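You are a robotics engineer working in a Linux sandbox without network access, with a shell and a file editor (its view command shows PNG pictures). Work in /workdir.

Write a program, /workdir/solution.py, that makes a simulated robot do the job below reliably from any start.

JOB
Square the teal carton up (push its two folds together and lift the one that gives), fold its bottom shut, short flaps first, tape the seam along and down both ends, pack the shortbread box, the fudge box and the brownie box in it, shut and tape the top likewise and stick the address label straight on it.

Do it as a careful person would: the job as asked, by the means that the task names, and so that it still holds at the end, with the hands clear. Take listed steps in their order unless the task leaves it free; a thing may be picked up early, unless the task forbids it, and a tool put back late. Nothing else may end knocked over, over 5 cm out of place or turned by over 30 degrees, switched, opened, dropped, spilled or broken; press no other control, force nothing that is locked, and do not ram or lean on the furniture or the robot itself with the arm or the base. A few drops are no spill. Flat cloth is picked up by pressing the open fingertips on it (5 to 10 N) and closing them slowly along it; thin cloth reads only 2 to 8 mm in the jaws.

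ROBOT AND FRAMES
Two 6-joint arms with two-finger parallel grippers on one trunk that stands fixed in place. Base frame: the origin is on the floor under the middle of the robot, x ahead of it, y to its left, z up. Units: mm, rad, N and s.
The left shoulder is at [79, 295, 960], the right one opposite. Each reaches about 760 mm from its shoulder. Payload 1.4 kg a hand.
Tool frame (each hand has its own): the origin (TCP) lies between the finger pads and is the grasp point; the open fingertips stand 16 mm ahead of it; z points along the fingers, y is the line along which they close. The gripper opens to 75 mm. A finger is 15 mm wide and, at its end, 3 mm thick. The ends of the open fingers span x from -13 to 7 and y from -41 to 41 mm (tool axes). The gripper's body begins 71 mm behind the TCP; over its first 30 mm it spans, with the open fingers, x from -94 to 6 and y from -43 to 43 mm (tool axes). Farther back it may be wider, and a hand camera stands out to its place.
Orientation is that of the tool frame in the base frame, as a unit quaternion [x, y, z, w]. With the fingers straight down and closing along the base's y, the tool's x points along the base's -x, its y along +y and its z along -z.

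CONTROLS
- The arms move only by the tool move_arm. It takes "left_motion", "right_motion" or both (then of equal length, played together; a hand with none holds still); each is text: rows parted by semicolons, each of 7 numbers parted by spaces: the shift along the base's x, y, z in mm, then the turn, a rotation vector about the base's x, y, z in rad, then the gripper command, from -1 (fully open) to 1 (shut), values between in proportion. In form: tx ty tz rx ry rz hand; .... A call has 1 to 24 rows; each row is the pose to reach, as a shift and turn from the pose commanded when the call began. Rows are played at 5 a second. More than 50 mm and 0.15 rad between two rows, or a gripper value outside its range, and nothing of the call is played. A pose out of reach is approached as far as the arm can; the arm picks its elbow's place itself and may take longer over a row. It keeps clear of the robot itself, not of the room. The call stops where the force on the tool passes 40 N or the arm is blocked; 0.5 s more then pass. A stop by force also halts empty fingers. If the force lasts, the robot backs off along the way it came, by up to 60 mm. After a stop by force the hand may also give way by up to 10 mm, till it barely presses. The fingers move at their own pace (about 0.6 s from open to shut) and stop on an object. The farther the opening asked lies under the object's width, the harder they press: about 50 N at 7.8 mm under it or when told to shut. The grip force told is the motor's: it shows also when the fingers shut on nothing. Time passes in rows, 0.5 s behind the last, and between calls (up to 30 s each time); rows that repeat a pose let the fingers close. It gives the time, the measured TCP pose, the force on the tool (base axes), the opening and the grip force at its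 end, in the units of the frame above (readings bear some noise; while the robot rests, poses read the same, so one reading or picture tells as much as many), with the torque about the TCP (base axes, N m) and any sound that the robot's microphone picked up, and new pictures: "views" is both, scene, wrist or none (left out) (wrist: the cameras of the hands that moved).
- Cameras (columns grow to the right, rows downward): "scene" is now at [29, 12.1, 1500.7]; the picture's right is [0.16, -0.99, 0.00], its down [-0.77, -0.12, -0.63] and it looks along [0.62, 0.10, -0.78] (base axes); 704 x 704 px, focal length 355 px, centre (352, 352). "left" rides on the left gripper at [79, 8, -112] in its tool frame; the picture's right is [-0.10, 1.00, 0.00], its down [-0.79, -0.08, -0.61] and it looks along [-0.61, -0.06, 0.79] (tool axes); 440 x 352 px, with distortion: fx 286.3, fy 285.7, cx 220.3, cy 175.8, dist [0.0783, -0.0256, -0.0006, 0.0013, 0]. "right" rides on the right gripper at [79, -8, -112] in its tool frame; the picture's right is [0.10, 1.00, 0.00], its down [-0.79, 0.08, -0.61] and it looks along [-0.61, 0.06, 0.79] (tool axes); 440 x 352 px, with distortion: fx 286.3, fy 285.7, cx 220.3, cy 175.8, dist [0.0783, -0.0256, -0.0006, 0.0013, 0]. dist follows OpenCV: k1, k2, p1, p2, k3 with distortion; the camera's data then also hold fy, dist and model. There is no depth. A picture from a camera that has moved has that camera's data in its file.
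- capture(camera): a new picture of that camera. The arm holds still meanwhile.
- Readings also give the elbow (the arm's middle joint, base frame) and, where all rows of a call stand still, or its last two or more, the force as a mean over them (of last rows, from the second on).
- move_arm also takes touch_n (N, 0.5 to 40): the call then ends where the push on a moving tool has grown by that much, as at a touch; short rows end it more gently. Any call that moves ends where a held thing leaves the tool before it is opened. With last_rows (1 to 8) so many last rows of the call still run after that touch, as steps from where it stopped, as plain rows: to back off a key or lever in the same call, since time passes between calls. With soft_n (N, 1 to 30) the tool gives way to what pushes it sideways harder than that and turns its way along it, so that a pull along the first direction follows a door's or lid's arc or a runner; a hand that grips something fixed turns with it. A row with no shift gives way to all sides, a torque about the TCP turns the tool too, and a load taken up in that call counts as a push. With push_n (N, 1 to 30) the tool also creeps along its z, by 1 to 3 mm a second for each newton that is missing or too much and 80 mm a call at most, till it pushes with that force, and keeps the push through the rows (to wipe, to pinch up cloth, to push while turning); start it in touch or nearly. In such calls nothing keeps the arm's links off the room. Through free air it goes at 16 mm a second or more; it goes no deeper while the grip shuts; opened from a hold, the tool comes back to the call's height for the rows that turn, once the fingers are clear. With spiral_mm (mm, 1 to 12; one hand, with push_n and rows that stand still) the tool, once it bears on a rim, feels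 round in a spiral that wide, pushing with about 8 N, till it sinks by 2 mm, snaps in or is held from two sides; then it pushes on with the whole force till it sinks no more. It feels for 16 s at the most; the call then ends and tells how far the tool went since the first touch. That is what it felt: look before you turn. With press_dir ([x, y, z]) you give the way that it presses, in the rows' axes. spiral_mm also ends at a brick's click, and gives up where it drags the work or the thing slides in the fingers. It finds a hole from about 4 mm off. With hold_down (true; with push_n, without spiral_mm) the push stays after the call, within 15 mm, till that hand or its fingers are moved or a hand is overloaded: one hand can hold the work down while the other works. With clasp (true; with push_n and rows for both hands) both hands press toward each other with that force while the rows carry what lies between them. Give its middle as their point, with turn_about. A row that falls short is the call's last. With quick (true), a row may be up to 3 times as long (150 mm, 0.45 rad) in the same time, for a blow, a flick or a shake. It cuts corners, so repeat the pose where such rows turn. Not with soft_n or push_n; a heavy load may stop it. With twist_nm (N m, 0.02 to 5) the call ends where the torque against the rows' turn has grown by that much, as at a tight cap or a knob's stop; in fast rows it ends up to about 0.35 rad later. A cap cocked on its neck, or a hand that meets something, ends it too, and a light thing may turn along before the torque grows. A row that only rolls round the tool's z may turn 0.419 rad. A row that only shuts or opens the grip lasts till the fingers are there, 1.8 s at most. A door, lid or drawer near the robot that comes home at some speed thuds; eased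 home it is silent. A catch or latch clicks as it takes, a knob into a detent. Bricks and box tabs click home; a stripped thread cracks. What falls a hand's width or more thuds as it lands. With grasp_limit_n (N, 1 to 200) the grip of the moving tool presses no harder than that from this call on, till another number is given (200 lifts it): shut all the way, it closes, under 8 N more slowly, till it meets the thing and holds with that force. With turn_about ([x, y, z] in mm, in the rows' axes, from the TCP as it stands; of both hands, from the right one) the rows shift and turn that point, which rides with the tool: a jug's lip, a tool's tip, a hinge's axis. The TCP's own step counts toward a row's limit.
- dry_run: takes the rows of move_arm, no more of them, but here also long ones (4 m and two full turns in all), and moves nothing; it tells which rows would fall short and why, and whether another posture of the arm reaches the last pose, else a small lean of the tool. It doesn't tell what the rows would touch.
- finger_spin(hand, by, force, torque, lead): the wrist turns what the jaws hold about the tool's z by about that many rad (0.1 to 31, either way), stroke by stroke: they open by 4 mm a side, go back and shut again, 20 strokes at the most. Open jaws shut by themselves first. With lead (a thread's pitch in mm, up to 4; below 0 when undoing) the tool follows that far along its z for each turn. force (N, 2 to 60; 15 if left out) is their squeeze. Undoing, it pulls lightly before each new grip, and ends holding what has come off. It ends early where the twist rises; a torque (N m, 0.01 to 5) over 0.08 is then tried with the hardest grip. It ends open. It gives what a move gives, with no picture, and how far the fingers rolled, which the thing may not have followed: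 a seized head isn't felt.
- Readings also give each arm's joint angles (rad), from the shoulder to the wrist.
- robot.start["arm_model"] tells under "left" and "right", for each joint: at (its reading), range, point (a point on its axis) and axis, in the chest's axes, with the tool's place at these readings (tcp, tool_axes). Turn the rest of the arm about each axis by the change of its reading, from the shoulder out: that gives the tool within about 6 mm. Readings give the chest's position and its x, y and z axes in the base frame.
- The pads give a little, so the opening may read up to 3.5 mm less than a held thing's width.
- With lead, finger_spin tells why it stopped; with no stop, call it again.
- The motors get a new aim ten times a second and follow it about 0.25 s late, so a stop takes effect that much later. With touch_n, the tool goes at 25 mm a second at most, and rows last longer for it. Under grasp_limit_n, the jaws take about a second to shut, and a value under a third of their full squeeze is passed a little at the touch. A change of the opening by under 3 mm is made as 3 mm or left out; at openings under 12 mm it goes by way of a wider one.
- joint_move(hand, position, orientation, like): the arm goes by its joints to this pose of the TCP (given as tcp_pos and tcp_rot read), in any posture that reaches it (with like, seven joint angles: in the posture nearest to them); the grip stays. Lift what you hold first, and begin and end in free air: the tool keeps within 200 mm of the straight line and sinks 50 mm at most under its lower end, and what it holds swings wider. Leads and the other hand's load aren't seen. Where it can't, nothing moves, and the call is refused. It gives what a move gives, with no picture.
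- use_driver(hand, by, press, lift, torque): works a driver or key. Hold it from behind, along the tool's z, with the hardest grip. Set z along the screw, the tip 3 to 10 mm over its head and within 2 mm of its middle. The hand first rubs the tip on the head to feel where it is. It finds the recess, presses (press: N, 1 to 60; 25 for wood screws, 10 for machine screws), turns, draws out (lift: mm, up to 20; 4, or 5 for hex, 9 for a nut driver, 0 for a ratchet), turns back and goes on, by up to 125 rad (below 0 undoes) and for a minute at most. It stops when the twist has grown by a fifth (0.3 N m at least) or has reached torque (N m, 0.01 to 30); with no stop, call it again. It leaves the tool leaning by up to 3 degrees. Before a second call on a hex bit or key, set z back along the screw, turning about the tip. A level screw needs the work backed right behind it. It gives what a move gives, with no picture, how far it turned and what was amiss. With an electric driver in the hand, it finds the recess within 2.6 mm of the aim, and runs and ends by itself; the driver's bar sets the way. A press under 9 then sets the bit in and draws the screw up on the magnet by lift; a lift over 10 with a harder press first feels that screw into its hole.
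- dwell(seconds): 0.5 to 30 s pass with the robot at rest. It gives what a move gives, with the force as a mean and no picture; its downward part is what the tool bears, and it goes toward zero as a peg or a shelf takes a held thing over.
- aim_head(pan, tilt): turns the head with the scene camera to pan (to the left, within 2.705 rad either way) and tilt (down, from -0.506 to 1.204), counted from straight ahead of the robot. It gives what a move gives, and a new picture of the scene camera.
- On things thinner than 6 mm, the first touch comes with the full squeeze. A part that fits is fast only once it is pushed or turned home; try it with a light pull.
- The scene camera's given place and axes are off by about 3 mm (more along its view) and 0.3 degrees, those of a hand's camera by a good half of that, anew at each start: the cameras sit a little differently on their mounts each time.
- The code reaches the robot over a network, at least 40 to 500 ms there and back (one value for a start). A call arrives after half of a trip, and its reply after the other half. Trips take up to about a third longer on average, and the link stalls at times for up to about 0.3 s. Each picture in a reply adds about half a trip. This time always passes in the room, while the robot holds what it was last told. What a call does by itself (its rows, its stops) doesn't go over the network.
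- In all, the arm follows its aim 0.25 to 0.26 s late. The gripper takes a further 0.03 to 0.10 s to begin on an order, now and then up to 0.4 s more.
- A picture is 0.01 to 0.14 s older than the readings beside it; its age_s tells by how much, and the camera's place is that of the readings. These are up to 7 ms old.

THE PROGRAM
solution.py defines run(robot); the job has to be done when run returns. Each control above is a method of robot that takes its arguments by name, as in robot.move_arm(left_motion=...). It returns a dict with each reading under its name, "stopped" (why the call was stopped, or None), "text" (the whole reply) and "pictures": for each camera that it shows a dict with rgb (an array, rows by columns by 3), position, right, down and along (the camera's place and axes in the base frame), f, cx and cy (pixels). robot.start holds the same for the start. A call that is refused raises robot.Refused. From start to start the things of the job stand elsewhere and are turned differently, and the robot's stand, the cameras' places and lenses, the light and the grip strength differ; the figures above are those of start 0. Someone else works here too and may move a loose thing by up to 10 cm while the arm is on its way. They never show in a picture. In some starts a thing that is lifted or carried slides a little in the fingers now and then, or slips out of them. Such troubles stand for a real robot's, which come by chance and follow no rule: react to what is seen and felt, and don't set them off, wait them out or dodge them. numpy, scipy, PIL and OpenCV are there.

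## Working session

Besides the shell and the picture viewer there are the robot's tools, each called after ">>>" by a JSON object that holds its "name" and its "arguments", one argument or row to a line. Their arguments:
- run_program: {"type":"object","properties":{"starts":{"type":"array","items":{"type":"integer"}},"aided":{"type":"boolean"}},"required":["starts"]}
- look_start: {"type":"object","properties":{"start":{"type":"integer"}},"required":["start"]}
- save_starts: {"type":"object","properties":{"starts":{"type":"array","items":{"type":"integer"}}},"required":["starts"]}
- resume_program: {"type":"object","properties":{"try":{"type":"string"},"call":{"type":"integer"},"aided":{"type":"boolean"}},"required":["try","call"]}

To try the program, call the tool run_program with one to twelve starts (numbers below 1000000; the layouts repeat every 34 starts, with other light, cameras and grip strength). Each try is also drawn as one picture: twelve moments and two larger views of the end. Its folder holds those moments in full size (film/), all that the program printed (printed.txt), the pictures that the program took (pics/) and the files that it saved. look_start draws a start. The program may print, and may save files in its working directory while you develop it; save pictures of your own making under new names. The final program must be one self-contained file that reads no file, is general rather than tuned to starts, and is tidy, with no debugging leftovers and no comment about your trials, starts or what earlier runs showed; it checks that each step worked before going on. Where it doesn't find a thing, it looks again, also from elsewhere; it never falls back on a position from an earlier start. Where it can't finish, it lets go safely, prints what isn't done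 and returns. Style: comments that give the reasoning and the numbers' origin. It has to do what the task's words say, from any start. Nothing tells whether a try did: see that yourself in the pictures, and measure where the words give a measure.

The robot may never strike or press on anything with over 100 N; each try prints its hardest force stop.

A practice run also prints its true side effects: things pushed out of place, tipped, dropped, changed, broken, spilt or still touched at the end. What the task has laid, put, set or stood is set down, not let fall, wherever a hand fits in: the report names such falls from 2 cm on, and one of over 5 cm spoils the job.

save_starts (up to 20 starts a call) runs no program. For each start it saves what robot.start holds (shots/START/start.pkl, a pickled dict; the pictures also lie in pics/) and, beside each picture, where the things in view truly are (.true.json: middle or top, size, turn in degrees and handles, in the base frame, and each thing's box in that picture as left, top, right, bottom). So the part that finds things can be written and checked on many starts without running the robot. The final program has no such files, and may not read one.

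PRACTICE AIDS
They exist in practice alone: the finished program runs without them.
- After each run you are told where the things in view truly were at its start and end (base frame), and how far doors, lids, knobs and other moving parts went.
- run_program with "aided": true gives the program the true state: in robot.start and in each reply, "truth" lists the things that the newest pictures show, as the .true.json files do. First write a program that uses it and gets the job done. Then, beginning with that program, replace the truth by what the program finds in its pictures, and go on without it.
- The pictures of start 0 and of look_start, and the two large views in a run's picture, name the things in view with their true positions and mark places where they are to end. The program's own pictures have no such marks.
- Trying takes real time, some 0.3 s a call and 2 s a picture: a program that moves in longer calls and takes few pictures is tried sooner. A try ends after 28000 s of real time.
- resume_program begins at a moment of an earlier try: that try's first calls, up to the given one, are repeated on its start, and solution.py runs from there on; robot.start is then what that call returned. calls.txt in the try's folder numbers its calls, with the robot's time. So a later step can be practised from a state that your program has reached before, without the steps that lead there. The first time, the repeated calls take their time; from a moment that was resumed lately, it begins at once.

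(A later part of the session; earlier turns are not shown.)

>>> {"name": "run_program", "arguments": {
  "starts": [71,77,67,107,80,57,50,36,94,69],
  "aided": true
}}

```text
start 71: the program ran to its end; ended at 650 s after 247 calls; force stops 0; side effects: none; picture: runs/106_start71/film.png
truly, at the start (base frame, mm): teal carton middle [375.0, -205.0, 742.0], turned -90.0 degrees; shortbread box middle [281.0, -4.0, 759.0], turned 100.0 degrees; teal carton inside top [330.0, -205.0, 818.0], turned -90.0 degrees; fudge box middle [406.0, -51.0, 756.0], turned -8.0 degrees; brownie box middle [560.0, -170.0, 758.0], turned -90.0 degrees; address label middle [493.0, 45.0, 815.0], turned -90.0 degrees; teal carton front bottom flap middle [286.0, -205.0, 742.0], turned to 0.0 degrees (shut 90.0, open 0.0); teal carton back bottom flap middle [286.0, -355.0, 751.0], turned to 0.0 degrees (shut 90.0, open 0.0); teal carton left bottom flap middle [290.0, -175.0, 748.0], turned to 0.0 degrees (shut 90.0, open 0.0); teal carton back wall middle [375.0, -355.0, 751.0], turned to 178.0 degrees (shut 90.0, open 0.0); teal carton left wall middle [375.0, -175.0, 748.0], turned to 2.0 degrees (shut 90.0, open 0.0); swirl lollipop middle [348.0, 258.0, 779.0], turned -90.0 degrees; peppermint stick middle [301.0, 258.0, 772.0], turned 0.0 degrees; red-dotted tree biscuit middle [455.0, 192.0, 779.0], turned 0.0 degrees; teal carton left top flap middle [460.0, -175.0, 748.0], turned to 0.0 degrees (shut 90.0, open 0.0); teal carton front top flap middle [464.0, -205.0, 742.0], turned to 0.0 degrees (shut 90.0, open 0.0)
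truly, at the end (base frame, mm): teal carton middle [412.0, -386.0, 795.0], turned 133.0 degrees; fudge box middle [385.0, 54.0, 756.0], turned -15.0 degrees; brownie box middle [239.0, -546.0, 758.0], turned -160.0 degrees; address label middle [499.0, 35.0, 815.0], turned -84.0 degrees; teal carton front bottom flap middle [346.0, -445.0, 807.0], turned to -1.3 degrees (shut 90.0, open 0.0); teal carton left bottom flap middle [369.0, -467.0, 793.0], turned to 1.8 degrees (shut 90.0, open 0.0); red tape gun middle [354.0, -558.0, 769.0], turned 34.0 degrees; teal carton back bottom flap middle [247.0, -340.0, 755.0], turned to -24.1 degrees (shut 90.0, open 0.0); teal carton back top flap middle [376.0, -221.0, 751.0], turned to 1.9 degrees (shut 90.0, open 0.0); teal carton left wall middle [432.0, -411.0, 782.0], turned to 8.9 degrees (shut 90.0, open 0.0); teal carton front top flap middle [477.0, -327.0, 784.0], turned to 0.6 degrees (shut 90.0, open 0.0); teal carton left top flap middle [494.0, -355.0, 772.0], turned to -0.2 degrees (shut 90.0, open 0.0); label feeder middle [537.0, 39.0, 777.0], turned -84.0 degrees
truly, parts that move: teal carton front bottom flap turns from 90 (shut) to 0 (open) degrees: 0 at the start, -1.5 to 0 on the way, -1.3 at the end; teal carton back bottom flap turns from 90 (shut) to 0 (open) degrees: 0 at the start, -58.2 to 0.6 on the way, -24.1 at the end; teal carton left bottom flap turns from 90 (shut) to 0 (open) degrees: 0 at the start, 0 to 2.1 on the way, 1.8 at the end; teal carton back wall turns from 90 (shut) to 0 (open) degrees: 178 at the start, 139.3 to 178 on the way, 171.1 at the end; teal carton left wall turns from 90 (shut) to 0 (open) degrees: 2 at the start, 2 to 40.7 on the way, 8.9 at the end; teal carton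 left top flap turns from 90 (shut) to 0 (open) degrees: 0 at the start, -2.3 to 0 on the way, -0.2 at the end; teal carton front top flap turns from 90 (shut) to 0 (open) degrees: 0 at the start, 0 to 3.8 on the way, 0.6 at the end; teal carton back top flap turns from 90 (shut) to 0 (open) degrees: 0 at the start, -1.2 to 2.5 on the way, 1.9 at the end
trying again: the brownie box is not in the jaws
trying again: the carton does not look as it should
trying again: left hand out of reach, approached as far as the arm can: row 8 (row 8: the arm would meet the robot's body; short by 13.0 mm and 0.035 rad)
trying again: left hand out of reach, approached as far as the arm can: row 8 (row 8: the arm would meet the robot's body; short by 10.0 mm and 0.0 rad)
trying again: left hand out of reach, approached as far as the arm can: row 8 (row 8: the arm would meet the robot's body; short by 10.0 mm and 0.0 rad)
TROUBLE Short("left hand out of reach, approached as far as the arm can: row 8 (row 8: the arm would meet the robot's body; short by 11.0 mm and 0.0 rad)") [('square', 2247), ('swing', 2220), ('reach', 1862), ('travel', 535), ('move', 330), ('play', 365)]
1:104 2:152

start 77: the program ran to its end; ended at 710 s after 255 calls; force stops 0; side effects: none; picture: runs/106_start77/film.png
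truly, at the start (base frame, mm): teal carton middle [375.0, -105.0, 742.0], turned -90.0 degrees; shortbread box middle [317.0, 45.0, 759.0], turned 176.0 degrees; teal carton inside top [330.0, -105.0, 818.0], turned -90.0 degrees; fudge box middle [397.0, 161.0, 756.0], turned -13.0 degrees; brownie box middle [560.0, -70.0, 758.0], turned -90.0 degrees; address label middle [493.0, 145.0, 815.0], turned -90.0 degrees; swirl lollipop middle [348.0, 418.0, 779.0], turned -90.0 degrees; teal carton left bottom flap middle [290.0, -75.0, 748.0], turned to 0.0 degrees (shut 90.0, open 0.0); teal carton front bottom flap middle [286.0, -105.0, 742.0], turned to 0.0 degrees (shut 90.0, open 0.0); gingerbread roof middle [455.0, 424.0, 792.0], turned 0.0 degrees; swirl lollipop middle [348.0, 358.0, 779.0], turned -90.0 degrees; teal carton left wall middle [375.0, -75.0, 748.0], turned to 2.0 degrees (shut 90.0, open 0.0); peppermint stick middle [301.0, 358.0, 772.0], turned 0.0 degrees; gingerbread roof middle [455.0, 380.0, 792.0], turned 0.0 degrees; teal carton back bottom flap middle [286.0, -255.0, 751.0], turned to 0.0 degrees (shut 90.0, open 0.0); teal carton back wall middle [375.0, -255.0, 751.0], turned to 178.0 degrees (shut 90.0, open 0.0)
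truly, at the end (base frame, mm): shortbread box middle [259.0, 26.0, 759.0], turned -98.0 degrees; fudge box middle [397.0, 161.0, 756.0], turned -13.0 degrees; brownie box middle [254.0, 184.0, 758.0], turned -38.0 degrees; teal carton back wall middle [405.0, -189.0, 866.0], turned to 90.2 degrees (shut 90.0, open 0.0); teal carton back top flap middle [405.0, -189.0, 778.0], turned to 0.8 degrees (shut 90.0, open 0.0); teal carton left wall middle [528.0, -236.0, 866.0], turned to 89.8 degrees (shut 90.0, open 0.0); teal carton front top flap middle [533.0, -105.0, 778.0], turned to 1.5 degrees (shut 90.0, open 0.0); teal carton left top flap middle [528.0, -236.0, 782.0], turned to -0.0 degrees (shut 90.0, open 0.0); red tape gun middle [376.0, -487.0, 769.0], turned 43.0 degrees; label feeder middle [531.0, 145.0, 777.0], turned -90.0 degrees; carton leaflet middle [702.0, -126.0, 873.0], turned -87.0 degrees
truly, parts that move: teal carton left bottom flap turns from 90 (shut) to 0 (open) degrees: 0 at the start, 0 to 138.3 on the way, 86.4 at the end; teal carton front bottom flap turns from 90 (shut) to 0 (open) degrees: 0 at the start, -1.1 to 76.1 on the way, 42.8 at the end; teal carton left wall turns from 90 (shut) to 0 (open) degrees: 2 at the start, 2 to 135 on the way, 89.8 at the end; teal carton back bottom flap turns from 90 (shut) to 0 (open) degrees: 0 at the start, -59.8 to 49.9 on the way, 21.2 at the end; teal carton back wall turns from 90 (shut) to 0 (open) degrees: 178 at the start, 45 to 178 on the way, 90.2 at the end; teal carton left top flap turns from 90 (shut) to 0 (open) degrees: 0 at the start, 0 to 0 on the way, -0 at the end; teal carton front top flap turns from 90 (shut) to 0 (open) degrees: 0 at the start, 0 to 2.5 on the way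, 1.5 at the end; teal carton back top flap turns from 90 (shut) to 0 (open) degrees: 0 at the start, -1.7 to 1.5 on the way, 0.8 at the end
trying again: stopped in row 7 (right hand): the held thing left the tool; the commanded pose is now the measured one
trying again: stopped in row 10 (left hand): the arm was blocked; the commanded pose is now the measured one
trying again: the flap is not in the jaws
trying again: the flap is not in the jaws
TROUBLE Trouble('the flap is not in the jaws') [('fold', 2337), ('bend_long', 2343), ('bend', 2287), ('grip_flap', 2267), ('hold', 1913)]
1:74 2:126 3:171

start 67: the program ran to its end; ended at 1930 s after 658 calls; force stops 0; side effects: none; picture: runs/106_start67/film.png
truly, at the start (base frame, mm): teal carton middle [398.0, -3.0, 742.0], turned -84.0 degrees; shortbread box middle [249.0, 246.0, 759.0], turned -123.0 degrees; teal carton inside top [353.0, -7.0, 818.0], turned -84.0 degrees; fudge box middle [397.0, 188.0, 756.0], turned -162.0 degrees; brownie box middle [557.0, 11.0, 758.0], turned -85.0 degrees; address label middle [488.0, 247.0, 815.0], turned -89.0 degrees; red tape gun middle [417.0, -335.0, 769.0], turned 2.0 degrees; label feeder middle [526.0, 248.0, 777.0], turned -89.0 degrees; red-dotted tree biscuit middle [455.0, 392.0, 779.0], turned 0.0 degrees; swirl lollipop middle [348.0, 458.0, 779.0], turned -90.0 degrees; teal carton right bottom flap middle [331.0, -190.0, 744.0], turned to -0.0 degrees (shut 90.0, open 0.0); teal carton left bottom flap middle [310.0, 19.0, 748.0], turned to 0.0 degrees (shut 90.0, open 0.0); teal carton left wall middle [395.0, 27.0, 748.0], turned to 2.0 degrees (shut 90.0, open 0.0); peppermint stick middle [301.0, 458.0, 772.0], turned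 0.0 degrees; green-dotted tree biscuit middle [455.0, 436.0, 783.0], turned 0.0 degrees; teal carton back bottom flap middle [324.0, -161.0, 751.0], turned to 0.0 degrees (shut 90.0, open 0.0)
truly, at the end (base frame, mm): address label middle [441.0, -156.0, 845.0], turned -130.0 degrees; gingerbread roof middle [455.0, 524.0, 792.0], turned 0.0 degrees; gingerbread roof middle [455.0, 480.0, 792.0], turned 0.0 degrees; biscuit holder middle [410.0, 458.0, 755.0], turned -90.0 degrees; green-dotted tree biscuit middle [455.0, 436.0, 783.0], turned 0.0 degrees; grooved board middle [430.0, 730.0, 748.0], turned -90.0 degrees; red-dotted tree biscuit middle [455.0, 392.0, 779.0], turned 0.0 degrees
truly, parts that move: teal carton right bottom flap turns from 90 (shut) to 0 (open) degrees: -0 at the start, -2.3 to 139.7 on the way, 89.9 at the end; teal carton left bottom flap turns from 90 (shut) to 0 (open) degrees: 0 at the start, 0 to 135.3 on the way, 89.7 at the end; teal carton left wall turns from 90 (shut) to 0 (open) degrees: 2 at the start, 2 to 135 on the way, 90.1 at the end; teal carton back bottom flap turns from 90 (shut) to 0 (open) degrees: 0 at the start, -60.1 to 90.3 on the way, 90 at the end; teal carton front bottom flap turns from 90 (shut) to 0 (open) degrees: 0 at the start, -1.5 to 90.3 on the way, 90.1 at the end; teal carton left top flap turns from 90 (shut) to 0 (open) degrees: 0 at the start, 0 to 136.5 on the way, 90 at the end; teal carton front top flap turns from 90 (shut) to 0 (open) degrees: 0 at the start, -1.8 to 90.3 on the way, 90.2 at the end; teal carton back wall turns from 90 (shut) to 0 (open) degrees: 178 at the start, 45 to 178 on the way, 89.9 at the end
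trying again: the brownie box is not in the jaws
trying again: the brownie box is not in the jaws
trying again: the carton slipped from between the hands
trying again: the carton slipped from between the hands
trying again: the carton slipped from between the hands
trying again: the brownie box did not go down in the carton
1:81 2:136 3:183 4:248 5:304 6:410 7:495 8:572 9:627 10:634 11:657

start 107: the program ran to its end; ended at 983 s after 389 calls; force stops 0; side effects: none; picture: runs/106_start107/film.png
truly, at the start (base frame, mm): teal carton middle [470.0, -224.0, 742.0], turned -59.0 degrees; shortbread box middle [450.0, 98.0, 759.0], turned 26.0 degrees; teal carton inside top [431.0, -246.0, 818.0], turned -59.0 degrees; fudge box middle [550.0, -24.0, 756.0], turned -90.0 degrees; brownie box middle [689.0, -85.0, 758.0], turned -82.0 degrees; address label middle [649.0, 80.0, 815.0], turned -110.0 degrees; teal carton left bottom flap middle [381.0, -241.0, 748.0], turned to 0.0 degrees (shut 90.0, open 0.0); teal carton front bottom flap middle [393.0, -269.0, 742.0], turned to 0.0 degrees (shut 90.0, open 0.0); teal carton left wall middle [454.0, -198.0, 748.0], turned to 2.0 degrees (shut 90.0, open 0.0); swirl lollipop middle [498.0, 318.0, 779.0], turned -90.0 degrees; peppermint stick middle [451.0, 258.0, 772.0], turned 0.0 degrees; teal carton back bottom flap middle [470.0, -398.0, 751.0], turned to 0.0 degrees (shut 90.0, open 0.0); swirl lollipop middle [498.0, 258.0, 779.0], turned -90.0 degrees; teal carton left top flap middle [527.0, -154.0, 748.0], turned to 0.0 degrees (shut 90.0, open 0.0); teal carton front top flap middle [546.0, -178.0, 742.0], turned to 0.0 degrees (shut 90.0, open 0.0); teal carton back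 wall middle [547.0, -352.0, 751.0], turned to 178.0 degrees (shut 90.0, open 0.0)
truly, at the end (base frame, mm): fudge box middle [390.0, -503.0, 756.0], turned 100.0 degrees; red tape gun middle [518.0, -504.0, 769.0], turned 40.0 degrees
truly, parts that move: teal carton left bottom flap turns from 90 (shut) to 0 (open) degrees: 0 at the start, 0 to 137.1 on the way, 89.9 at the end; teal carton front bottom flap turns from 90 (shut) to 0 (open) degrees: 0 at the start, -2.3 to 90.3 on the way, 90.2 at the end; teal carton left wall turns from 90 (shut) to 0 (open) degrees: 2 at the start, 2 to 135 on the way, 89.9 at the end; teal carton back bottom flap turns from 90 (shut) to 0 (open) degrees: 0 at the start, -58.8 to 90.3 on the way, 90.2 at the end; teal carton left top flap turns from 90 (shut) to 0 (open) degrees: 0 at the start, 0 to 0.4 on the way, 0.2 at the end; teal carton front top flap turns from 90 (shut) to 0 (open) degrees: 0 at the start, 0 to 2.1 on the way, 0.9 at the end; teal carton back wall turns from 90 (shut) to 0 (open) degrees: 178 at the start, 45 to 178 on the way, 90.1 at the end; teal carton back top flap turns from 90 (shut) to 0 (open) degrees: 0 at the start, -4.4 to 68.1 on the way, 36 at the end
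trying again: the fudge box has moved
trying again: the flap is not in the jaws
trying again: stopped in row 3 (right hand): the held thing left the tool; the commanded pose is now the measured one
TROUBLE Trouble('the carton does not look as it should') [('turn_over', 2549), ('look', 2547), ('see_tumbled', 2508), ('see_carton', 1996)]
1:88 2:168 3:209 4:274 5:330

start 80: the program ran to its end; ended at 2225 s after 797 calls; force stops 1, the hardest at 52 N; side effects: none; picture: runs/106_start80/film.png
truly, at the start (base frame, mm): shortbread box middle [413.0, -24.0, 759.0], turned -91.0 degrees; teal carton inside top [450.0, -227.0, 818.0], turned -87.0 degrees; fudge box middle [439.0, 113.0, 756.0], turned -4.0 degrees; brownie box middle [703.0, -229.0, 758.0], turned -94.0 degrees; address label middle [539.0, 20.0, 815.0], turned -102.0 degrees; teal carton left bottom flap middle [408.0, -199.0, 748.0], turned to 0.0 degrees (shut 90.0, open 0.0); teal carton front bottom flap middle [405.0, -229.0, 742.0], turned to 0.0 degrees (shut 90.0, open 0.0); swirl lollipop middle [498.0, 318.0, 779.0], turned -90.0 degrees; peppermint stick middle [451.0, 258.0, 772.0], turned 0.0 degrees; teal carton back bottom flap middle [414.0, -379.0, 751.0], turned to 0.0 degrees (shut 90.0, open 0.0); swirl lollipop middle [498.0, 258.0, 779.0], turned -90.0 degrees; teal carton left wall middle [492.0, -194.0, 748.0], turned to 2.0 degrees (shut 90.0, open 0.0); teal carton back wall middle [503.0, -374.0, 751.0], turned to 178.0 degrees (shut 90.0, open 0.0); gingerbread roof middle [605.0, 324.0, 792.0], turned 0.0 degrees; biscuit holder middle [560.0, 258.0, 755.0], turned -90.0 degrees; gingerbread roof middle [605.0, 280.0, 792.0], turned 0.0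 degrees
truly, at the end (base frame, mm): address label middle [493.0, -196.0, 845.0], turned -132.0 degrees; red tape gun middle [534.0, -578.0, 769.0], turned 12.0 degrees
truly, parts that move: teal carton left bottom flap turns from 90 (shut) to 0 (open) degrees: 0 at the start, 0 to 140.9 on the way, 89.7 at the end; teal carton front bottom flap turns from 90 (shut) to 0 (open) degrees: 0 at the start, -2.1 to 90.3 on the way, 90 at the end; teal carton back bottom flap turns from 90 (shut) to 0 (open) degrees: 0 at the start, -59.7 to 90.3 on the way, 90.1 at the end; teal carton left wall turns from 90 (shut) to 0 (open) degrees: 2 at the start, 2 to 135 on the way, 90 at the end; teal carton back wall turns from 90 (shut) to 0 (open) degrees: 178 at the start, 45 to 178 on the way, 90 at the end; teal carton left top flap turns from 90 (shut) to 0 (open) degrees: 0 at the start, -1 to 136.5 on the way, 90 at the end; teal carton front top flap turns from 90 (shut) to 0 (open) degrees: 0 at the start, -3.2 to 90.3 on the way, 90.2 at the end; teal carton back top flap turns from 90 (shut) to 0 (open) degrees: 0 at the start, -11.4 to 90.3 on the way, 90.2 at the end
trying again: a pose is out of the right arm's reach
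trying again: a pose is out of the right arm's reach
trying again: stopped in row 23 (right hand): the force on the tool passed its limit at 52 N (the readings are from after the stop); the commanded pose is now the measured one
trying again: the flap is not in the jaws
trying again: the brownie box did not go down in the carton
1:99 2:176 3:222 4:295 5:409 6:469 7:555 8:653 9:766 10:773 11:796

start 57: the program ran to its end; ended at 669 s after 264 calls; force stops 0; side effects: none; picture: runs/106_start57/film.png
truly, at the start (base frame, mm): shortbread box middle [411.0, -19.0, 759.0], turned -103.0 degrees; teal carton inside top [477.0, -219.0, 818.0], turned -97.0 degrees; fudge box middle [563.0, 2.0, 756.0], turned 142.0 degrees; brownie box middle [699.0, -109.0, 758.0], turned -78.0 degrees; address label middle [661.0, 76.0, 815.0], turned -83.0 degrees; teal carton front bottom flap middle [433.0, -214.0, 742.0], turned to 0.0 degrees (shut 90.0, open 0.0); teal carton back bottom flap middle [416.0, -363.0, 751.0], turned to 0.0 degrees (shut 90.0, open 0.0); teal carton left bottom flap middle [441.0, -184.0, 748.0], turned to 0.0 degrees (shut 90.0, open 0.0); teal carton back wall middle [504.0, -373.0, 751.0], turned to 178.0 degrees (shut 90.0, open 0.0); swirl lollipop middle [498.0, 318.0, 779.0], turned -90.0 degrees; teal carton left wall middle [525.0, -194.0, 748.0], turned to 2.0 degrees (shut 90.0, open 0.0); peppermint stick middle [451.0, 258.0, 772.0], turned 0.0 degrees; swirl lollipop middle [498.0, 258.0, 779.0], turned -90.0 degrees; teal carton left top flap middle [610.0, -204.0, 748.0], turned to 0.0 degrees (shut 90.0, open 0.0); teal carton front top flap middle [610.0, -234.0, 742.0], turned to 0.0 degrees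 (shut 90.0, open 0.0); teal carton back top flap middle [592.0, -383.0, 751.0], turned to 0.0 degrees (shut 90.0, open 0.0)
truly, at the end (base frame, mm): teal carton middle [517.0, -94.0, 742.0], turned -55.0 degrees; shortbread box middle [410.0, 100.0, 759.0], turned -59.0 degrees; teal carton inside top [480.0, -120.0, 818.0], turned -55.0 degrees; fudge box middle [397.0, -537.0, 756.0], turned 79.0 degrees; address label middle [661.0, 76.0, 815.0], turned -83.0 degrees; red tape gun middle [525.0, -552.0, 769.0], turned 35.0 degrees
truly, parts that move: teal carton front bottom flap turns from 90 (shut) to 0 (open) degrees: 0 at the start, 0 to 9.1 on the way, 0.2 at the end; teal carton back bottom flap turns from 90 (shut) to 0 (open) degrees: 0 at the start, -54.8 to 0.6 on the way, -29.5 at the end; teal carton left bottom flap turns from 90 (shut) to 0 (open) degrees: 0 at the start, -8.3 to 0.2 on the way, 0.2 at the end; teal carton back wall turns from 90 (shut) to 0 (open) degrees: 178 at the start, 175.5 to 178 on the way, 178 at the end; teal carton left wall turns from 90 (shut) to 0 (open) degrees: 2 at the start, 2 to 4.5 on the way, 2 at the end; teal carton left top flap turns from 90 (shut) to 0 (open) degrees: 0 at the start, -2.2 to 0 on the way, -1.1 at the end; teal carton front top flap turns from 90 (shut) to 0 (open) degrees: 0 at the start, 0 to 2.8 on the way, 1.3 at the end; teal carton back top flap turns from 90 (shut) to 0 (open) degrees: 0 at the start, -3.3 to 0 on the way, -1.3 at the end
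trying again: stopped in row 4 (right hand): the held thing left the tool; the commanded pose is now the measured one
trying again: the flap is not in the jaws
trying again: left hand out of reach, approached as far as the arm can: row 1 (row 1: the arm is stretched; short by 26.0 mm and 0.0 rad)
trying again: left hand out of reach, approached as far as the arm can: row 2 (row 2: joint 4 at its end (1 is at the shoulder); short by 15.0 mm and 0.017 rad)
TROUBLE Short('left hand out of reach, approached as far as the arm can: row 6 (row 6: joint 4 at its end (1 is at the shoulder); short by 20.0 mm and 0.017 rad)') [('square', 2247), ('swing', 2220), ('reach', 1862), ('travel', 535), ('move', 330), ('play', 365)]
1:76 2:155

start 50: the program ran to its end; ended at 877 s after 303 calls; force stops 0; side effects: none; picture: runs/106_start50/film.png
truly, at the start (base frame, mm): shortbread box middle [311.0, 18.0, 759.0], turned 13.0 degrees; teal carton inside top [392.0, -159.0, 818.0], turned -90.0 degrees; fudge box middle [439.0, 23.0, 756.0], turned 52.0 degrees; brownie box middle [595.0, -134.0, 758.0], turned -91.0 degrees; address label middle [528.0, 56.0, 815.0], turned -87.0 degrees; teal carton back bottom flap middle [348.0, -309.0, 751.0], turned to 0.0 degrees (shut 90.0, open 0.0); swirl lollipop middle [398.0, 368.0, 779.0], turned -90.0 degrees; teal carton front bottom flap middle [348.0, -159.0, 742.0], turned to 0.0 degrees (shut 90.0, open 0.0); teal carton left bottom flap middle [352.0, -129.0, 748.0], turned to 0.0 degrees (shut 90.0, open 0.0); teal carton back wall middle [437.0, -309.0, 751.0], turned to 178.0 degrees (shut 90.0, open 0.0); swirl lollipop middle [398.0, 308.0, 779.0], turned -90.0 degrees; peppermint stick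 middle [351.0, 308.0, 772.0], turned 0.0 degrees; teal carton left wall middle [437.0, -129.0, 748.0], turned to 2.0 degrees (shut 90.0, open 0.0); gingerbread roof middle [505.0, 374.0, 792.0], turned 0.0 degrees; teal carton back top flap middle [526.0, -309.0, 751.0], turned to 0.0 degrees (shut 90.0, open 0.0); gingerbread roof middle [505.0, 330.0, 792.0], turned 0.0 degrees
truly, at the end (base frame, mm): red tape gun middle [436.0, -526.0, 769.0], turned 43.0 degrees
truly, parts that move: teal carton back bottom flap turns from 90 (shut) to 0 (open) degrees: 0 at the start, -60.8 to 90.3 on the way, 90.2 at the end; teal carton front bottom flap turns from 90 (shut) to 0 (open) degrees: 0 at the start, -1.2 to 90.3 on the way, 90.2 at the end; teal carton left bottom flap turns from 90 (shut) to 0 (open) degrees: 0 at the start, 0 to 139.6 on the way, 89.9 at the end; teal carton back wall turns from 90 (shut) to 0 (open) degrees: 178 at the start, 45 to 178 on the way, 90 at the end; teal carton left wall turns from 90 (shut) to 0 (open) degrees: 2 at the start, 2 to 135 on the way, 90 at the end; teal carton back top flap turns from 90 (shut) to 0 (open) degrees: 0 at the start, -3.3 to 3.1 on the way, 0.6 at the end; teal carton left top flap turns from 90 (shut) to 0 (open) degrees: 0 at the start, 0 to 2.5 on the way, 1.4 at the end; teal carton front top flap turns from 90 (shut) to 0 (open) degrees: 0 at the start, 0 to 6.2 on the way, 1.3 at the end
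TROUBLE Trouble('the carton does not look as it should') [('turn_over', 2550), ('look', 2547), ('see_tumbled', 2508), ('see_carton', 1996)]
1:89 2:115 3:157 4:222 5:279

start 36: the program ran to its end; ended at 1566 s after 603 calls; force stops 0; side effects: none; picture: runs/106_start36/film.png
truly, at the start (base frame, mm): teal carton middle [438.0, -74.0, 742.0], turned -92.0 degrees; shortbread box middle [376.0, 121.0, 759.0], turned -147.0 degrees; teal carton inside top [393.0, -72.0, 818.0], turned -92.0 degrees; fudge box middle [376.0, 223.0, 756.0], turned 2.0 degrees; brownie box middle [611.0, -57.0, 758.0], turned -75.0 degrees; teal carton left bottom flap middle [354.0, -40.0, 748.0], turned to 0.0 degrees (shut 90.0, open 0.0); teal carton front bottom flap middle [349.0, -70.0, 742.0], turned to 0.0 degrees (shut 90.0, open 0.0); teal carton left wall middle [439.0, -43.0, 748.0], turned to 2.0 degrees (shut 90.0, open 0.0); teal carton right bottom flap middle [346.0, -250.0, 744.0], turned to -0.0 degrees (shut 90.0, open 0.0); teal carton back bottom flap middle [344.0, -220.0, 751.0], turned to 0.0 degrees (shut 90.0, open 0.0); red tape gun middle [509.0, -413.0, 769.0], turned -10.0 degrees; label feeder middle [554.0, 234.0, 777.0], turned -89.0 degrees; teal carton right wall middle [431.0, -254.0, 744.0], turned to 2.0 degrees (shut 90.0, open 0.0); swirl lollipop middle [398.0, 408.0, 779.0], turned -90.0 degrees; peppermint stick middle [351.0, 408.0, 772.0], turned 0.0 degrees; teal carton left top flap middle [524.0, -47.0, 748.0], turned to 0.0 degrees (shut 90.0, open 0.0)
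truly, at the end (base frame, mm): address label middle [429.0, -173.0, 845.0], turned -127.0 degrees
truly, parts that move: teal carton left bottom flap turns from 90 (shut) to 0 (open) degrees: 0 at the start, 0 to 142.4 on the way, 89.7 at the end; teal carton front bottom flap turns from 90 (shut) to 0 (open) degrees: 0 at the start, -3.2 to 90.4 on the way, 90 at the end; teal carton left wall turns from 90 (shut) to 0 (open) degrees: 2 at the start, 2 to 135 on the way, 90.1 at the end; teal carton right bottom flap turns from 90 (shut) to 0 (open) degrees: -0 at the start, -2.3 to 134.7 on the way, 89.9 at the end; teal carton back bottom flap turns from 90 (shut) to 0 (open) degrees: 0 at the start, -59.4 to 90.3 on the way, 90.2 at the end; teal carton right wall turns from 90 (shut) to 0 (open) degrees: 2 at the start, 2 to 90.2 on the way, 90.1 at the end; teal carton left top flap turns from 90 (shut) to 0 (open) degrees: 0 at the start, 0 to 136.4 on the way, 90 at the end; teal carton back wall turns from 90 (shut) to 0 (open) degrees: 178 at the start, 45 to 178 on the way, 89.9 at the end
trying again: the brownie box is not in the jaws
trying again: the brownie box has moved
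trying again: the carton slipped from between the hands
1:88 2:162 3:205 4:279 5:335 6:378 7:433 8:514 9:570 10:579 11:602

start 94: the program ran to its end; ended at 1762 s after 659 calls; force stops 0; side effects: none; picture: runs/106_start94/film.png
truly, at the start (base frame, mm): teal carton middle [401.0, -10.0, 742.0], turned -103.0 degrees; shortbread box middle [308.0, 197.0, 759.0], turned 95.0 degrees; teal carton inside top [357.0, 0.0, 818.0], turned -103.0 degrees; fudge box middle [407.0, 189.0, 756.0], turned -73.0 degrees; brownie box middle [602.0, -61.0, 758.0], turned -80.0 degrees; address label middle [560.0, 266.0, 815.0], turned -89.0 degrees; teal carton left bottom flap middle [324.0, 39.0, 748.0], turned to 0.0 degrees (shut 90.0, open 0.0); swirl lollipop middle [398.0, 458.0, 779.0], turned -90.0 degrees; teal carton left wall middle [407.0, 20.0, 748.0], turned to 2.0 degrees (shut 90.0, open 0.0); peppermint stick middle [351.0, 458.0, 772.0], turned 0.0 degrees; teal carton front bottom flap middle [314.0, 10.0, 742.0], turned to 0.0 degrees (shut 90.0, open 0.0); red-dotted tree biscuit middle [505.0, 392.0, 779.0], turned 0.0 degrees; label feeder middle [598.0, 267.0, 777.0], turned -89.0 degrees; green-dotted tree biscuit middle [505.0, 436.0, 783.0], turned 0.0 degrees; biscuit holder middle [460.0, 458.0, 755.0], turned -90.0 degrees; teal carton left top flap middle [490.0, 1.0, 748.0], turned to 0.0 degrees (shut 90.0, open 0.0)
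truly, at the end (base frame, mm): address label middle [444.0, -168.0, 845.0], turned -131.0 degrees
truly, parts that move: teal carton left bottom flap turns from 90 (shut) to 0 (open) degrees: 0 at the start, 0 to 148.9 on the way, 89.7 at the end; teal carton left wall turns from 90 (shut) to 0 (open) degrees: 2 at the start, 2 to 135 on the way, 90.3 at the end; teal carton front bottom flap turns from 90 (shut) to 0 (open) degrees: 0 at the start, -4.1 to 90.3 on the way, 90.2 at the end; teal carton left top flap turns from 90 (shut) to 0 (open) degrees: 0 at the start, -1.3 to 136.6 on the way, 90 at the end; teal carton back bottom flap turns from 90 (shut) to 0 (open) degrees: 0 at the start, -58.3 to 90.4 on the way, 90.1 at the end; teal carton front top flap turns from 90 (shut) to 0 (open) degrees: 0 at the start, -3.4 to 90.3 on the way, 90.2 at the end; teal carton back wall turns from 90 (shut) to 0 (open) degrees: 178 at the start, 45 to 178 on the way, 89.7 at the end; teal carton right bottom flap turns from 90 (shut) to 0 (open) degrees: -0 at the start, -2.4 to 135.5 on the way, 89.9 at the end
trying again: the brownie box is not in the jaws
trying again: the flap is not in the jaws
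trying again: the flap is not in the jaws
1:115 2:159 3:205 4:289 5:345 6:423 7:491 8:561 9:617 10:625 11:658

start 69: the program ran to its end; ended at 1826 s after 712 calls; force stops 0; side effects: none; picture: runs/106_start69/film.png
truly, at the start (base frame, mm): shortbread box middle [458.0, 19.0, 759.0], turned 18.0 degrees; teal carton inside top [341.0, -153.0, 818.0], turned -85.0 degrees; fudge box middle [426.0, 113.0, 756.0], turned -13.0 degrees; brownie box middle [663.0, -52.0, 758.0], turned 94.0 degrees; address label middle [589.0, 118.0, 815.0], turned -94.0 degrees; swirl lollipop middle [448.0, 368.0, 779.0], turned -90.0 degrees; teal carton left bottom flap middle [299.0, -126.0, 748.0], turned to 0.0 degrees (shut 90.0, open 0.0); teal carton front bottom flap middle [297.0, -156.0, 742.0], turned to 0.0 degrees (shut 90.0, open 0.0); peppermint stick middle [401.0, 308.0, 772.0], turned 0.0 degrees; swirl lollipop middle [448.0, 308.0, 779.0], turned -90.0 degrees; teal carton left wall middle [383.0, -119.0, 748.0], turned to 2.0 degrees (shut 90.0, open 0.0); teal carton back bottom flap middle [310.0, -306.0, 751.0], turned to 0.0 degrees (shut 90.0, open 0.0); teal carton back wall middle [398.0, -298.0, 751.0], turned to 178.0 degrees (shut 90.0, open 0.0); teal carton left top flap middle [468.0, -112.0, 748.0], turned to 0.0 degrees (shut 90.0, open 0.0); teal carton front top flap middle [474.0, -141.0, 742.0], turned to 0.0 degrees (shut 90.0, open 0.0); gingerbread roof middle [555.0, 374.0, 792.0], turned 0.0 degrees
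truly, at the end (base frame, mm): address label middle [451.0, -153.0, 845.0], turned -128.0 degrees; red tape gun middle [482.0, -513.0, 769.0], turned 6.0 degrees
truly, parts that move: teal carton left bottom flap turns from 90 (shut) to 0 (open) degrees: 0 at the start, 0 to 145.1 on the way, 89.7 at the end; teal carton front bottom flap turns from 90 (shut) to 0 (open) degrees: 0 at the start, -2.5 to 90.3 on the way, 90 at the end; teal carton left wall turns from 90 (shut) to 0 (open) degrees: 2 at the start, 2 to 135 on the way, 90.2 at the end; teal carton back bottom flap turns from 90 (shut) to 0 (open) degrees: 0 at the start, -60.3 to 90.3 on the way, 90.1 at the end; teal carton back wall turns from 90 (shut) to 0 (open) degrees: 178 at the start, 45 to 178 on the way, 89.8 at the end; teal carton left top flap turns from 90 (shut) to 0 (open) degrees: 0 at the start, -0.1 to 136.4 on the way, 90 at the end; teal carton front top flap turns from 90 (shut) to 0 (open) degrees: 0 at the start, -1.3 to 90.3 on the way, 90.2 at the end; teal carton back top flap turns from 90 (shut) to 0 (open) degrees: 0 at the start, -7.7 to 90.3 on the way, 90.3 at the end
trying again: the brownie box is not in the jaws
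trying again: the brownie box is not in the jaws
trying again: the flap is not in the jaws
trying again: stopped in row 4 (right hand): the held thing left the tool; the commanded pose is now the measured one
1:74 2:156 3:224 4:296 5:409 6:453 7:545 8:625 9:681 10:688 11:711
```

```bash
cd /workdir; cat tmp/lg.sh; for s in 50 107; do echo "=== $s"; sed -n '/turn the carton over/,/pack the/p' runs/106_start$s/log.txt | cut -c1-150 | grep -v "carton 190\|carton 12 .* t[13] " | head -75; done
```

```text
#!/bin/bash
# lg.sh run from to [grep -v pattern]
awk -v a=$2 -v b=$3 '$1>=a && $1<=b' /workdir/runs/$1*/log.txt | grep -v "${4:-^[0-9]*   fit}" | cut -c1-${W:-140}
=== 50
279 ===== 5 turn the carton over 812.3
279 LAY_DOWN
279    plan_lay_down 51,26,78,30,89,27,36,94,10,84,138,34
281       left goal 353,-88,871 miss 1,-2,-1 0,0,0 F 0,0,0 w 0.0
281       right goal 543,-266,863 miss -1,1,3 0,0,0 F 0,0,0 w 0.0
282         true None [767.0, -158.0, 873.0]
284       left goal 372,-105,871 miss -1,0,2 0,0,0 F 5,-5,0 w 0.0
284       right goal 525,-249,863 miss 3,-3,-4 0,-1,0 F -5,5,0 w 0.0
285         true None [767.0, -158.0, 873.0]
287       left goal 406,-52,937 miss 10,-2,20 -2,-3,1 F 3,-6,0 w 0.0
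287       right goal 493,-243,929 miss 0,-5,-11 0,2,0 F -3,6,0 w 0.0
288         true None [767.0, -158.0, 873.0]
290       left goal 433,-39,870 miss 25,-3,54 -6,-9,2 F 3,-6,0 w 0.0
290       right goal 520,-231,862 miss 10,-7,8 0,-3,0 F -3,6,0 w 0.0
291         true None [767.0, -158.0, 873.0]
292       left goal 423,-17,870 miss 1,0,2 0,-1,0 F 0,0,0 w 0.0
292       right goal 531,-253,862 miss 1,-5,-3 0,0,0 F 0,0,0 w 0.0
293         true ('534,-96,783', 111.0, 21) None
296   carton 90 0.48 521,-139 y-93 t1 s90 f90,90,90,90 true 611,-100 y-93 t1 s90 f90,90,90,90
296   carton 90 0.35 556,-134 y-82 t2 s90 f90,90,90,90 true 534,-96 y-82 t2 s90 f90,90,90,90
296   carton 90 0.35 510,-137 y-80 t3 s90 f-2,0,1,-1 true 458,-109 y-80 t3 s90 f-2,0,1,-1
299   carton 12 0.22 545,-142 y-76 t2 s90 f90,90,90,90 true 543,-124 y-70 t2 s90 f90,90,90,90
302   carton 30 0.45 522,-137 y-94 t1 s90 f90,90,90,90 true 611,-102 y-94 t1 s90 f90,90,90,90
302   carton 140 0.45 522,-137 y-94 t1 s90 f90,90,90,90 true 611,-102 y-94 t1 s90 f90,90,90,90
302 PRINT TROUBLE Trouble('the carton does not look as it should') [('turn_over', 2550), ('look', 2547), ('see_tumbled', 2508), ('see_carton', 1996)]
302 PRINT 1:89 2:115 3:157 4:222 5:279
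=== 107
330 ===== 5 turn the carton over 847.3
330 LAY_DOWN
330    plan_lay_down 51,33,79,29,88,24,57,106,12,83,137,33
332       left goal 357,-78,872 miss 5,-4,-2 1,0,0 F 0,0,0 w 0.0
332       right goal 544,-259,864 miss -1,-3,1 0,0,0 F 0,0,0 w 0.0
333         true ('554,-70,866', 131.0, 90) None
335       left goal 376,-95,872 miss -1,1,-1 0,0,0 F 5,-5,0 w 0.0
335       right goal 525,-242,864 miss 6,-4,-5 0,-2,0 F -5,5,0 w 0.0
336         true ('561,-74,866', 133.0, 90) None
338       left goal 411,-24,937 miss 10,0,16 -2,-3,2 F 3,-6,0 w 0.0
338       right goal 504,-213,929 miss 2,-8,-11 -1,1,-1 F -3,6,0 w 0.0
339         true ('482,-90,806', 118.0, 12) None
341       left goal 438,-11,871 miss 5,0,8 -1,-2,1 F 3,-6,0 w 0.0
341       right goal 531,-199,863 miss 7,-6,4 -1,-1,-1 F -3,6,0 w 0.0
342         true ('497,-101,742', 120.0, 0) None
343       left goal 427,12,871 miss -2,-1,-2 0,0,0 F 0,0,0 w 0.0
343       right goal 542,-221,863 miss 2,-1,-1 0,0,0 F 0,0,0 w 0.0
344         true ('496,-100,742', 120.0, 0) None
346   carton 90 0.67 448,-131 y-60 t1 s90 f90,90,90,90 true 430,-139 y-60 t1 s90 f90,90,90,90
346   carton 90 0.68 485,-107 y-60 t2 s90 f90,90,90,90 true 496,-100 y-60 t2 s90 f90,90,90,90
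346   carton 90 0.70 447,-130 y-60 t3 s90 f-2,0,4,12 true 429,-138 y-60 t3 s90 f-2,0,4,12
349   carton 12 0.73 486,-108 y-61 t2 s90 f90,90,90,90 true 496,-100 y-60 t2 s90 f90,90,90,90
352   carton 30 0.68 485,-107 y-60 t2 s90 f90,90,90,90 true 496,-100 y-60 t2 s90 f90,90,90,90
352 tumbled 485,-107 y-60 t2 s90 f90,90,90,90
352    plan_upright ('right', '25,33,110,21,125,32,71,151,119,26', array([-50.  ,  -0.82,   0.19]))
352 STAND_UPRIGHT right
353       right goal 374,-215,895 miss 1,1,2 -1,0,0 F 0,0,0 w 50.0
354         true ('496,-100,742', 120.0, 0) None
355   carton 12 0.65 482,-109 y-60 t2 s90 f90,90,90,90 true 496,-100 y-60 t2 s90 f90,90,90,90
356       right goal 427,-197,903 miss 0,-2,-3 0,1,0 F 0,0,0 w 0.0
357         true ('546,-81,742', 123.0, 0) [856.0, -249.0, 873.0]
357   hold flap 0.0
357 PRINT trying again: the flap is not in the jaws
357 LET_GO
362   carton 90 0.61 497,-115 y-57 t1 s90 f90,90,90,90 true 482,-123 y-56 t1 s90 f90,90,90,90
362   carton 90 0.68 534,-90 y-57 t2 s90 f90,90,90,90 true 546,-81 y-57 t2 s90 f90,90,90,90
362   carton 90 0.70 497,-114 y-56 t3 s90 f-1,1,4,12 true 482,-123 y-56 t3 s90 f-1,1,4,12
365   carton 12 0.96 537,-90 y-57 t2 s90 f90,90,90,90 true 546,-81 y-57 t2 s90 f90,90,90,90
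368   carton 30 0.63 533,-91 y-58 t2 s90 f90,90,90,90 true 546,-81 y-58 t2 s90 f90,90,90,90
368   carton 140 0.64 532,-89 y-57 t2 s90 f90,90,90,90 true 546,-81 y-57 t2 s90 f90,90,90,90
368 tumbled 532,-89 y-57 t2 s90 f90,90,90,90
368    plan_upright ('right', '19,35,112,25,125,32,70,156,117,27', array([-50.  ,  -0.78,   0.18]))
368 STAND_UPRIGHT right
370       right goal 428,-205,895 miss 0,-1,1 0,0,0 F 0,0,0 w 50.3
371         true ('546,-81,742', 123.0, 0) None
372   carton 12 0.70 532,-92 y-58 t2 s90 f90,90,90,90 true 546,-81 y-57 t2 s90 f90,90,90,90
373       right goal 481,-183,903 miss -1,1,-3 0,1,0 F 0,0,0 w 3.1
374         true ('576,-69,744', 121.0, 1) None
374   hold flap 3.1
376       right goal 573,-119,901 miss 18,15,71 10,-13,-3 F 0,0,0 w 3.1
377         true ('549,-97,793', 129.0, 55) None
377   hold flap 3.1
378    ! stopped in row 3 (right hand): the held thing left the tool; the commanded pose is now the measured one
378 PRINT trying again: stopped in row 3 (right hand): the held thing left the tool; the commanded pose is now the measured one
378 LET_GO
384   carton 90 0.25 574,-81 y-66 t2 s90 f90,90,90,90 true 530,-85 y-66 t2 s90 f90,90,90,90
384   carton 90 0.35 574,-68 y-79 t3 s90 f5,0,0,-3 true 605,-69 y-78 t3 s90 f5,0,0,-3
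386   carton 12 0.07 637,-50 y-60 t2 s90 f90,90,90,90 true 587,-47 y-57 t2 s90 f90,90,90,90
388   carton 30 0.37 635,-42 y-59 t2 s90 f90,90,90,90 true 530,-85 y-59 t2 s90 f90,90,90,90
388   carton 140 0.29 637,-44 y-61 t2 s90 f90,90,90,90 true 530,-85 y-61 t2 s90 f90,90,90,90
388 PRINT TROUBLE Trouble('the carton does not look as it should') [('turn_over', 2549), ('look', 2547), ('see_tumbled', 2508), ('see_carton', 1996)]
388 PRINT 1:88 2:168 3:209 4:274 5:330
```

```bash
cd /workdir && wc -l v2/*.py && ls runs | tail -15
```

```text
   196 v2/a_geo.py
   350 v2/b_arms.py
    37 v2/c1.py
   138 v2/c_things.py
   422 v2/d_eyes.py
   339 v2/e_steps.py
   253 v2/f_tape.py
   125 v2/g_pack.py
   813 v2/h_job.py
    15 v2/i_run.py
     5 v2/r1.py
    17 v2/r2.py
     6 v2/r3.py
    11 v2/r4.py
    20 v2/r5.py
    12 v2/r6.py
    12 v2/r7.py
    20 v2/r8.py
    15 v2/r9.py
    83 v2/x_dev.py
   130 v2/y1.py
    90 v2/y2.py
   117 v2/z_dev.py
  3226 total
101_start37
102_start37
103_start37
104_start37
105_start37
106_start107
106_start36
106_start50
106_start57
106_start67
106_start69
106_start71
106_start77
106_start80
106_start94
```

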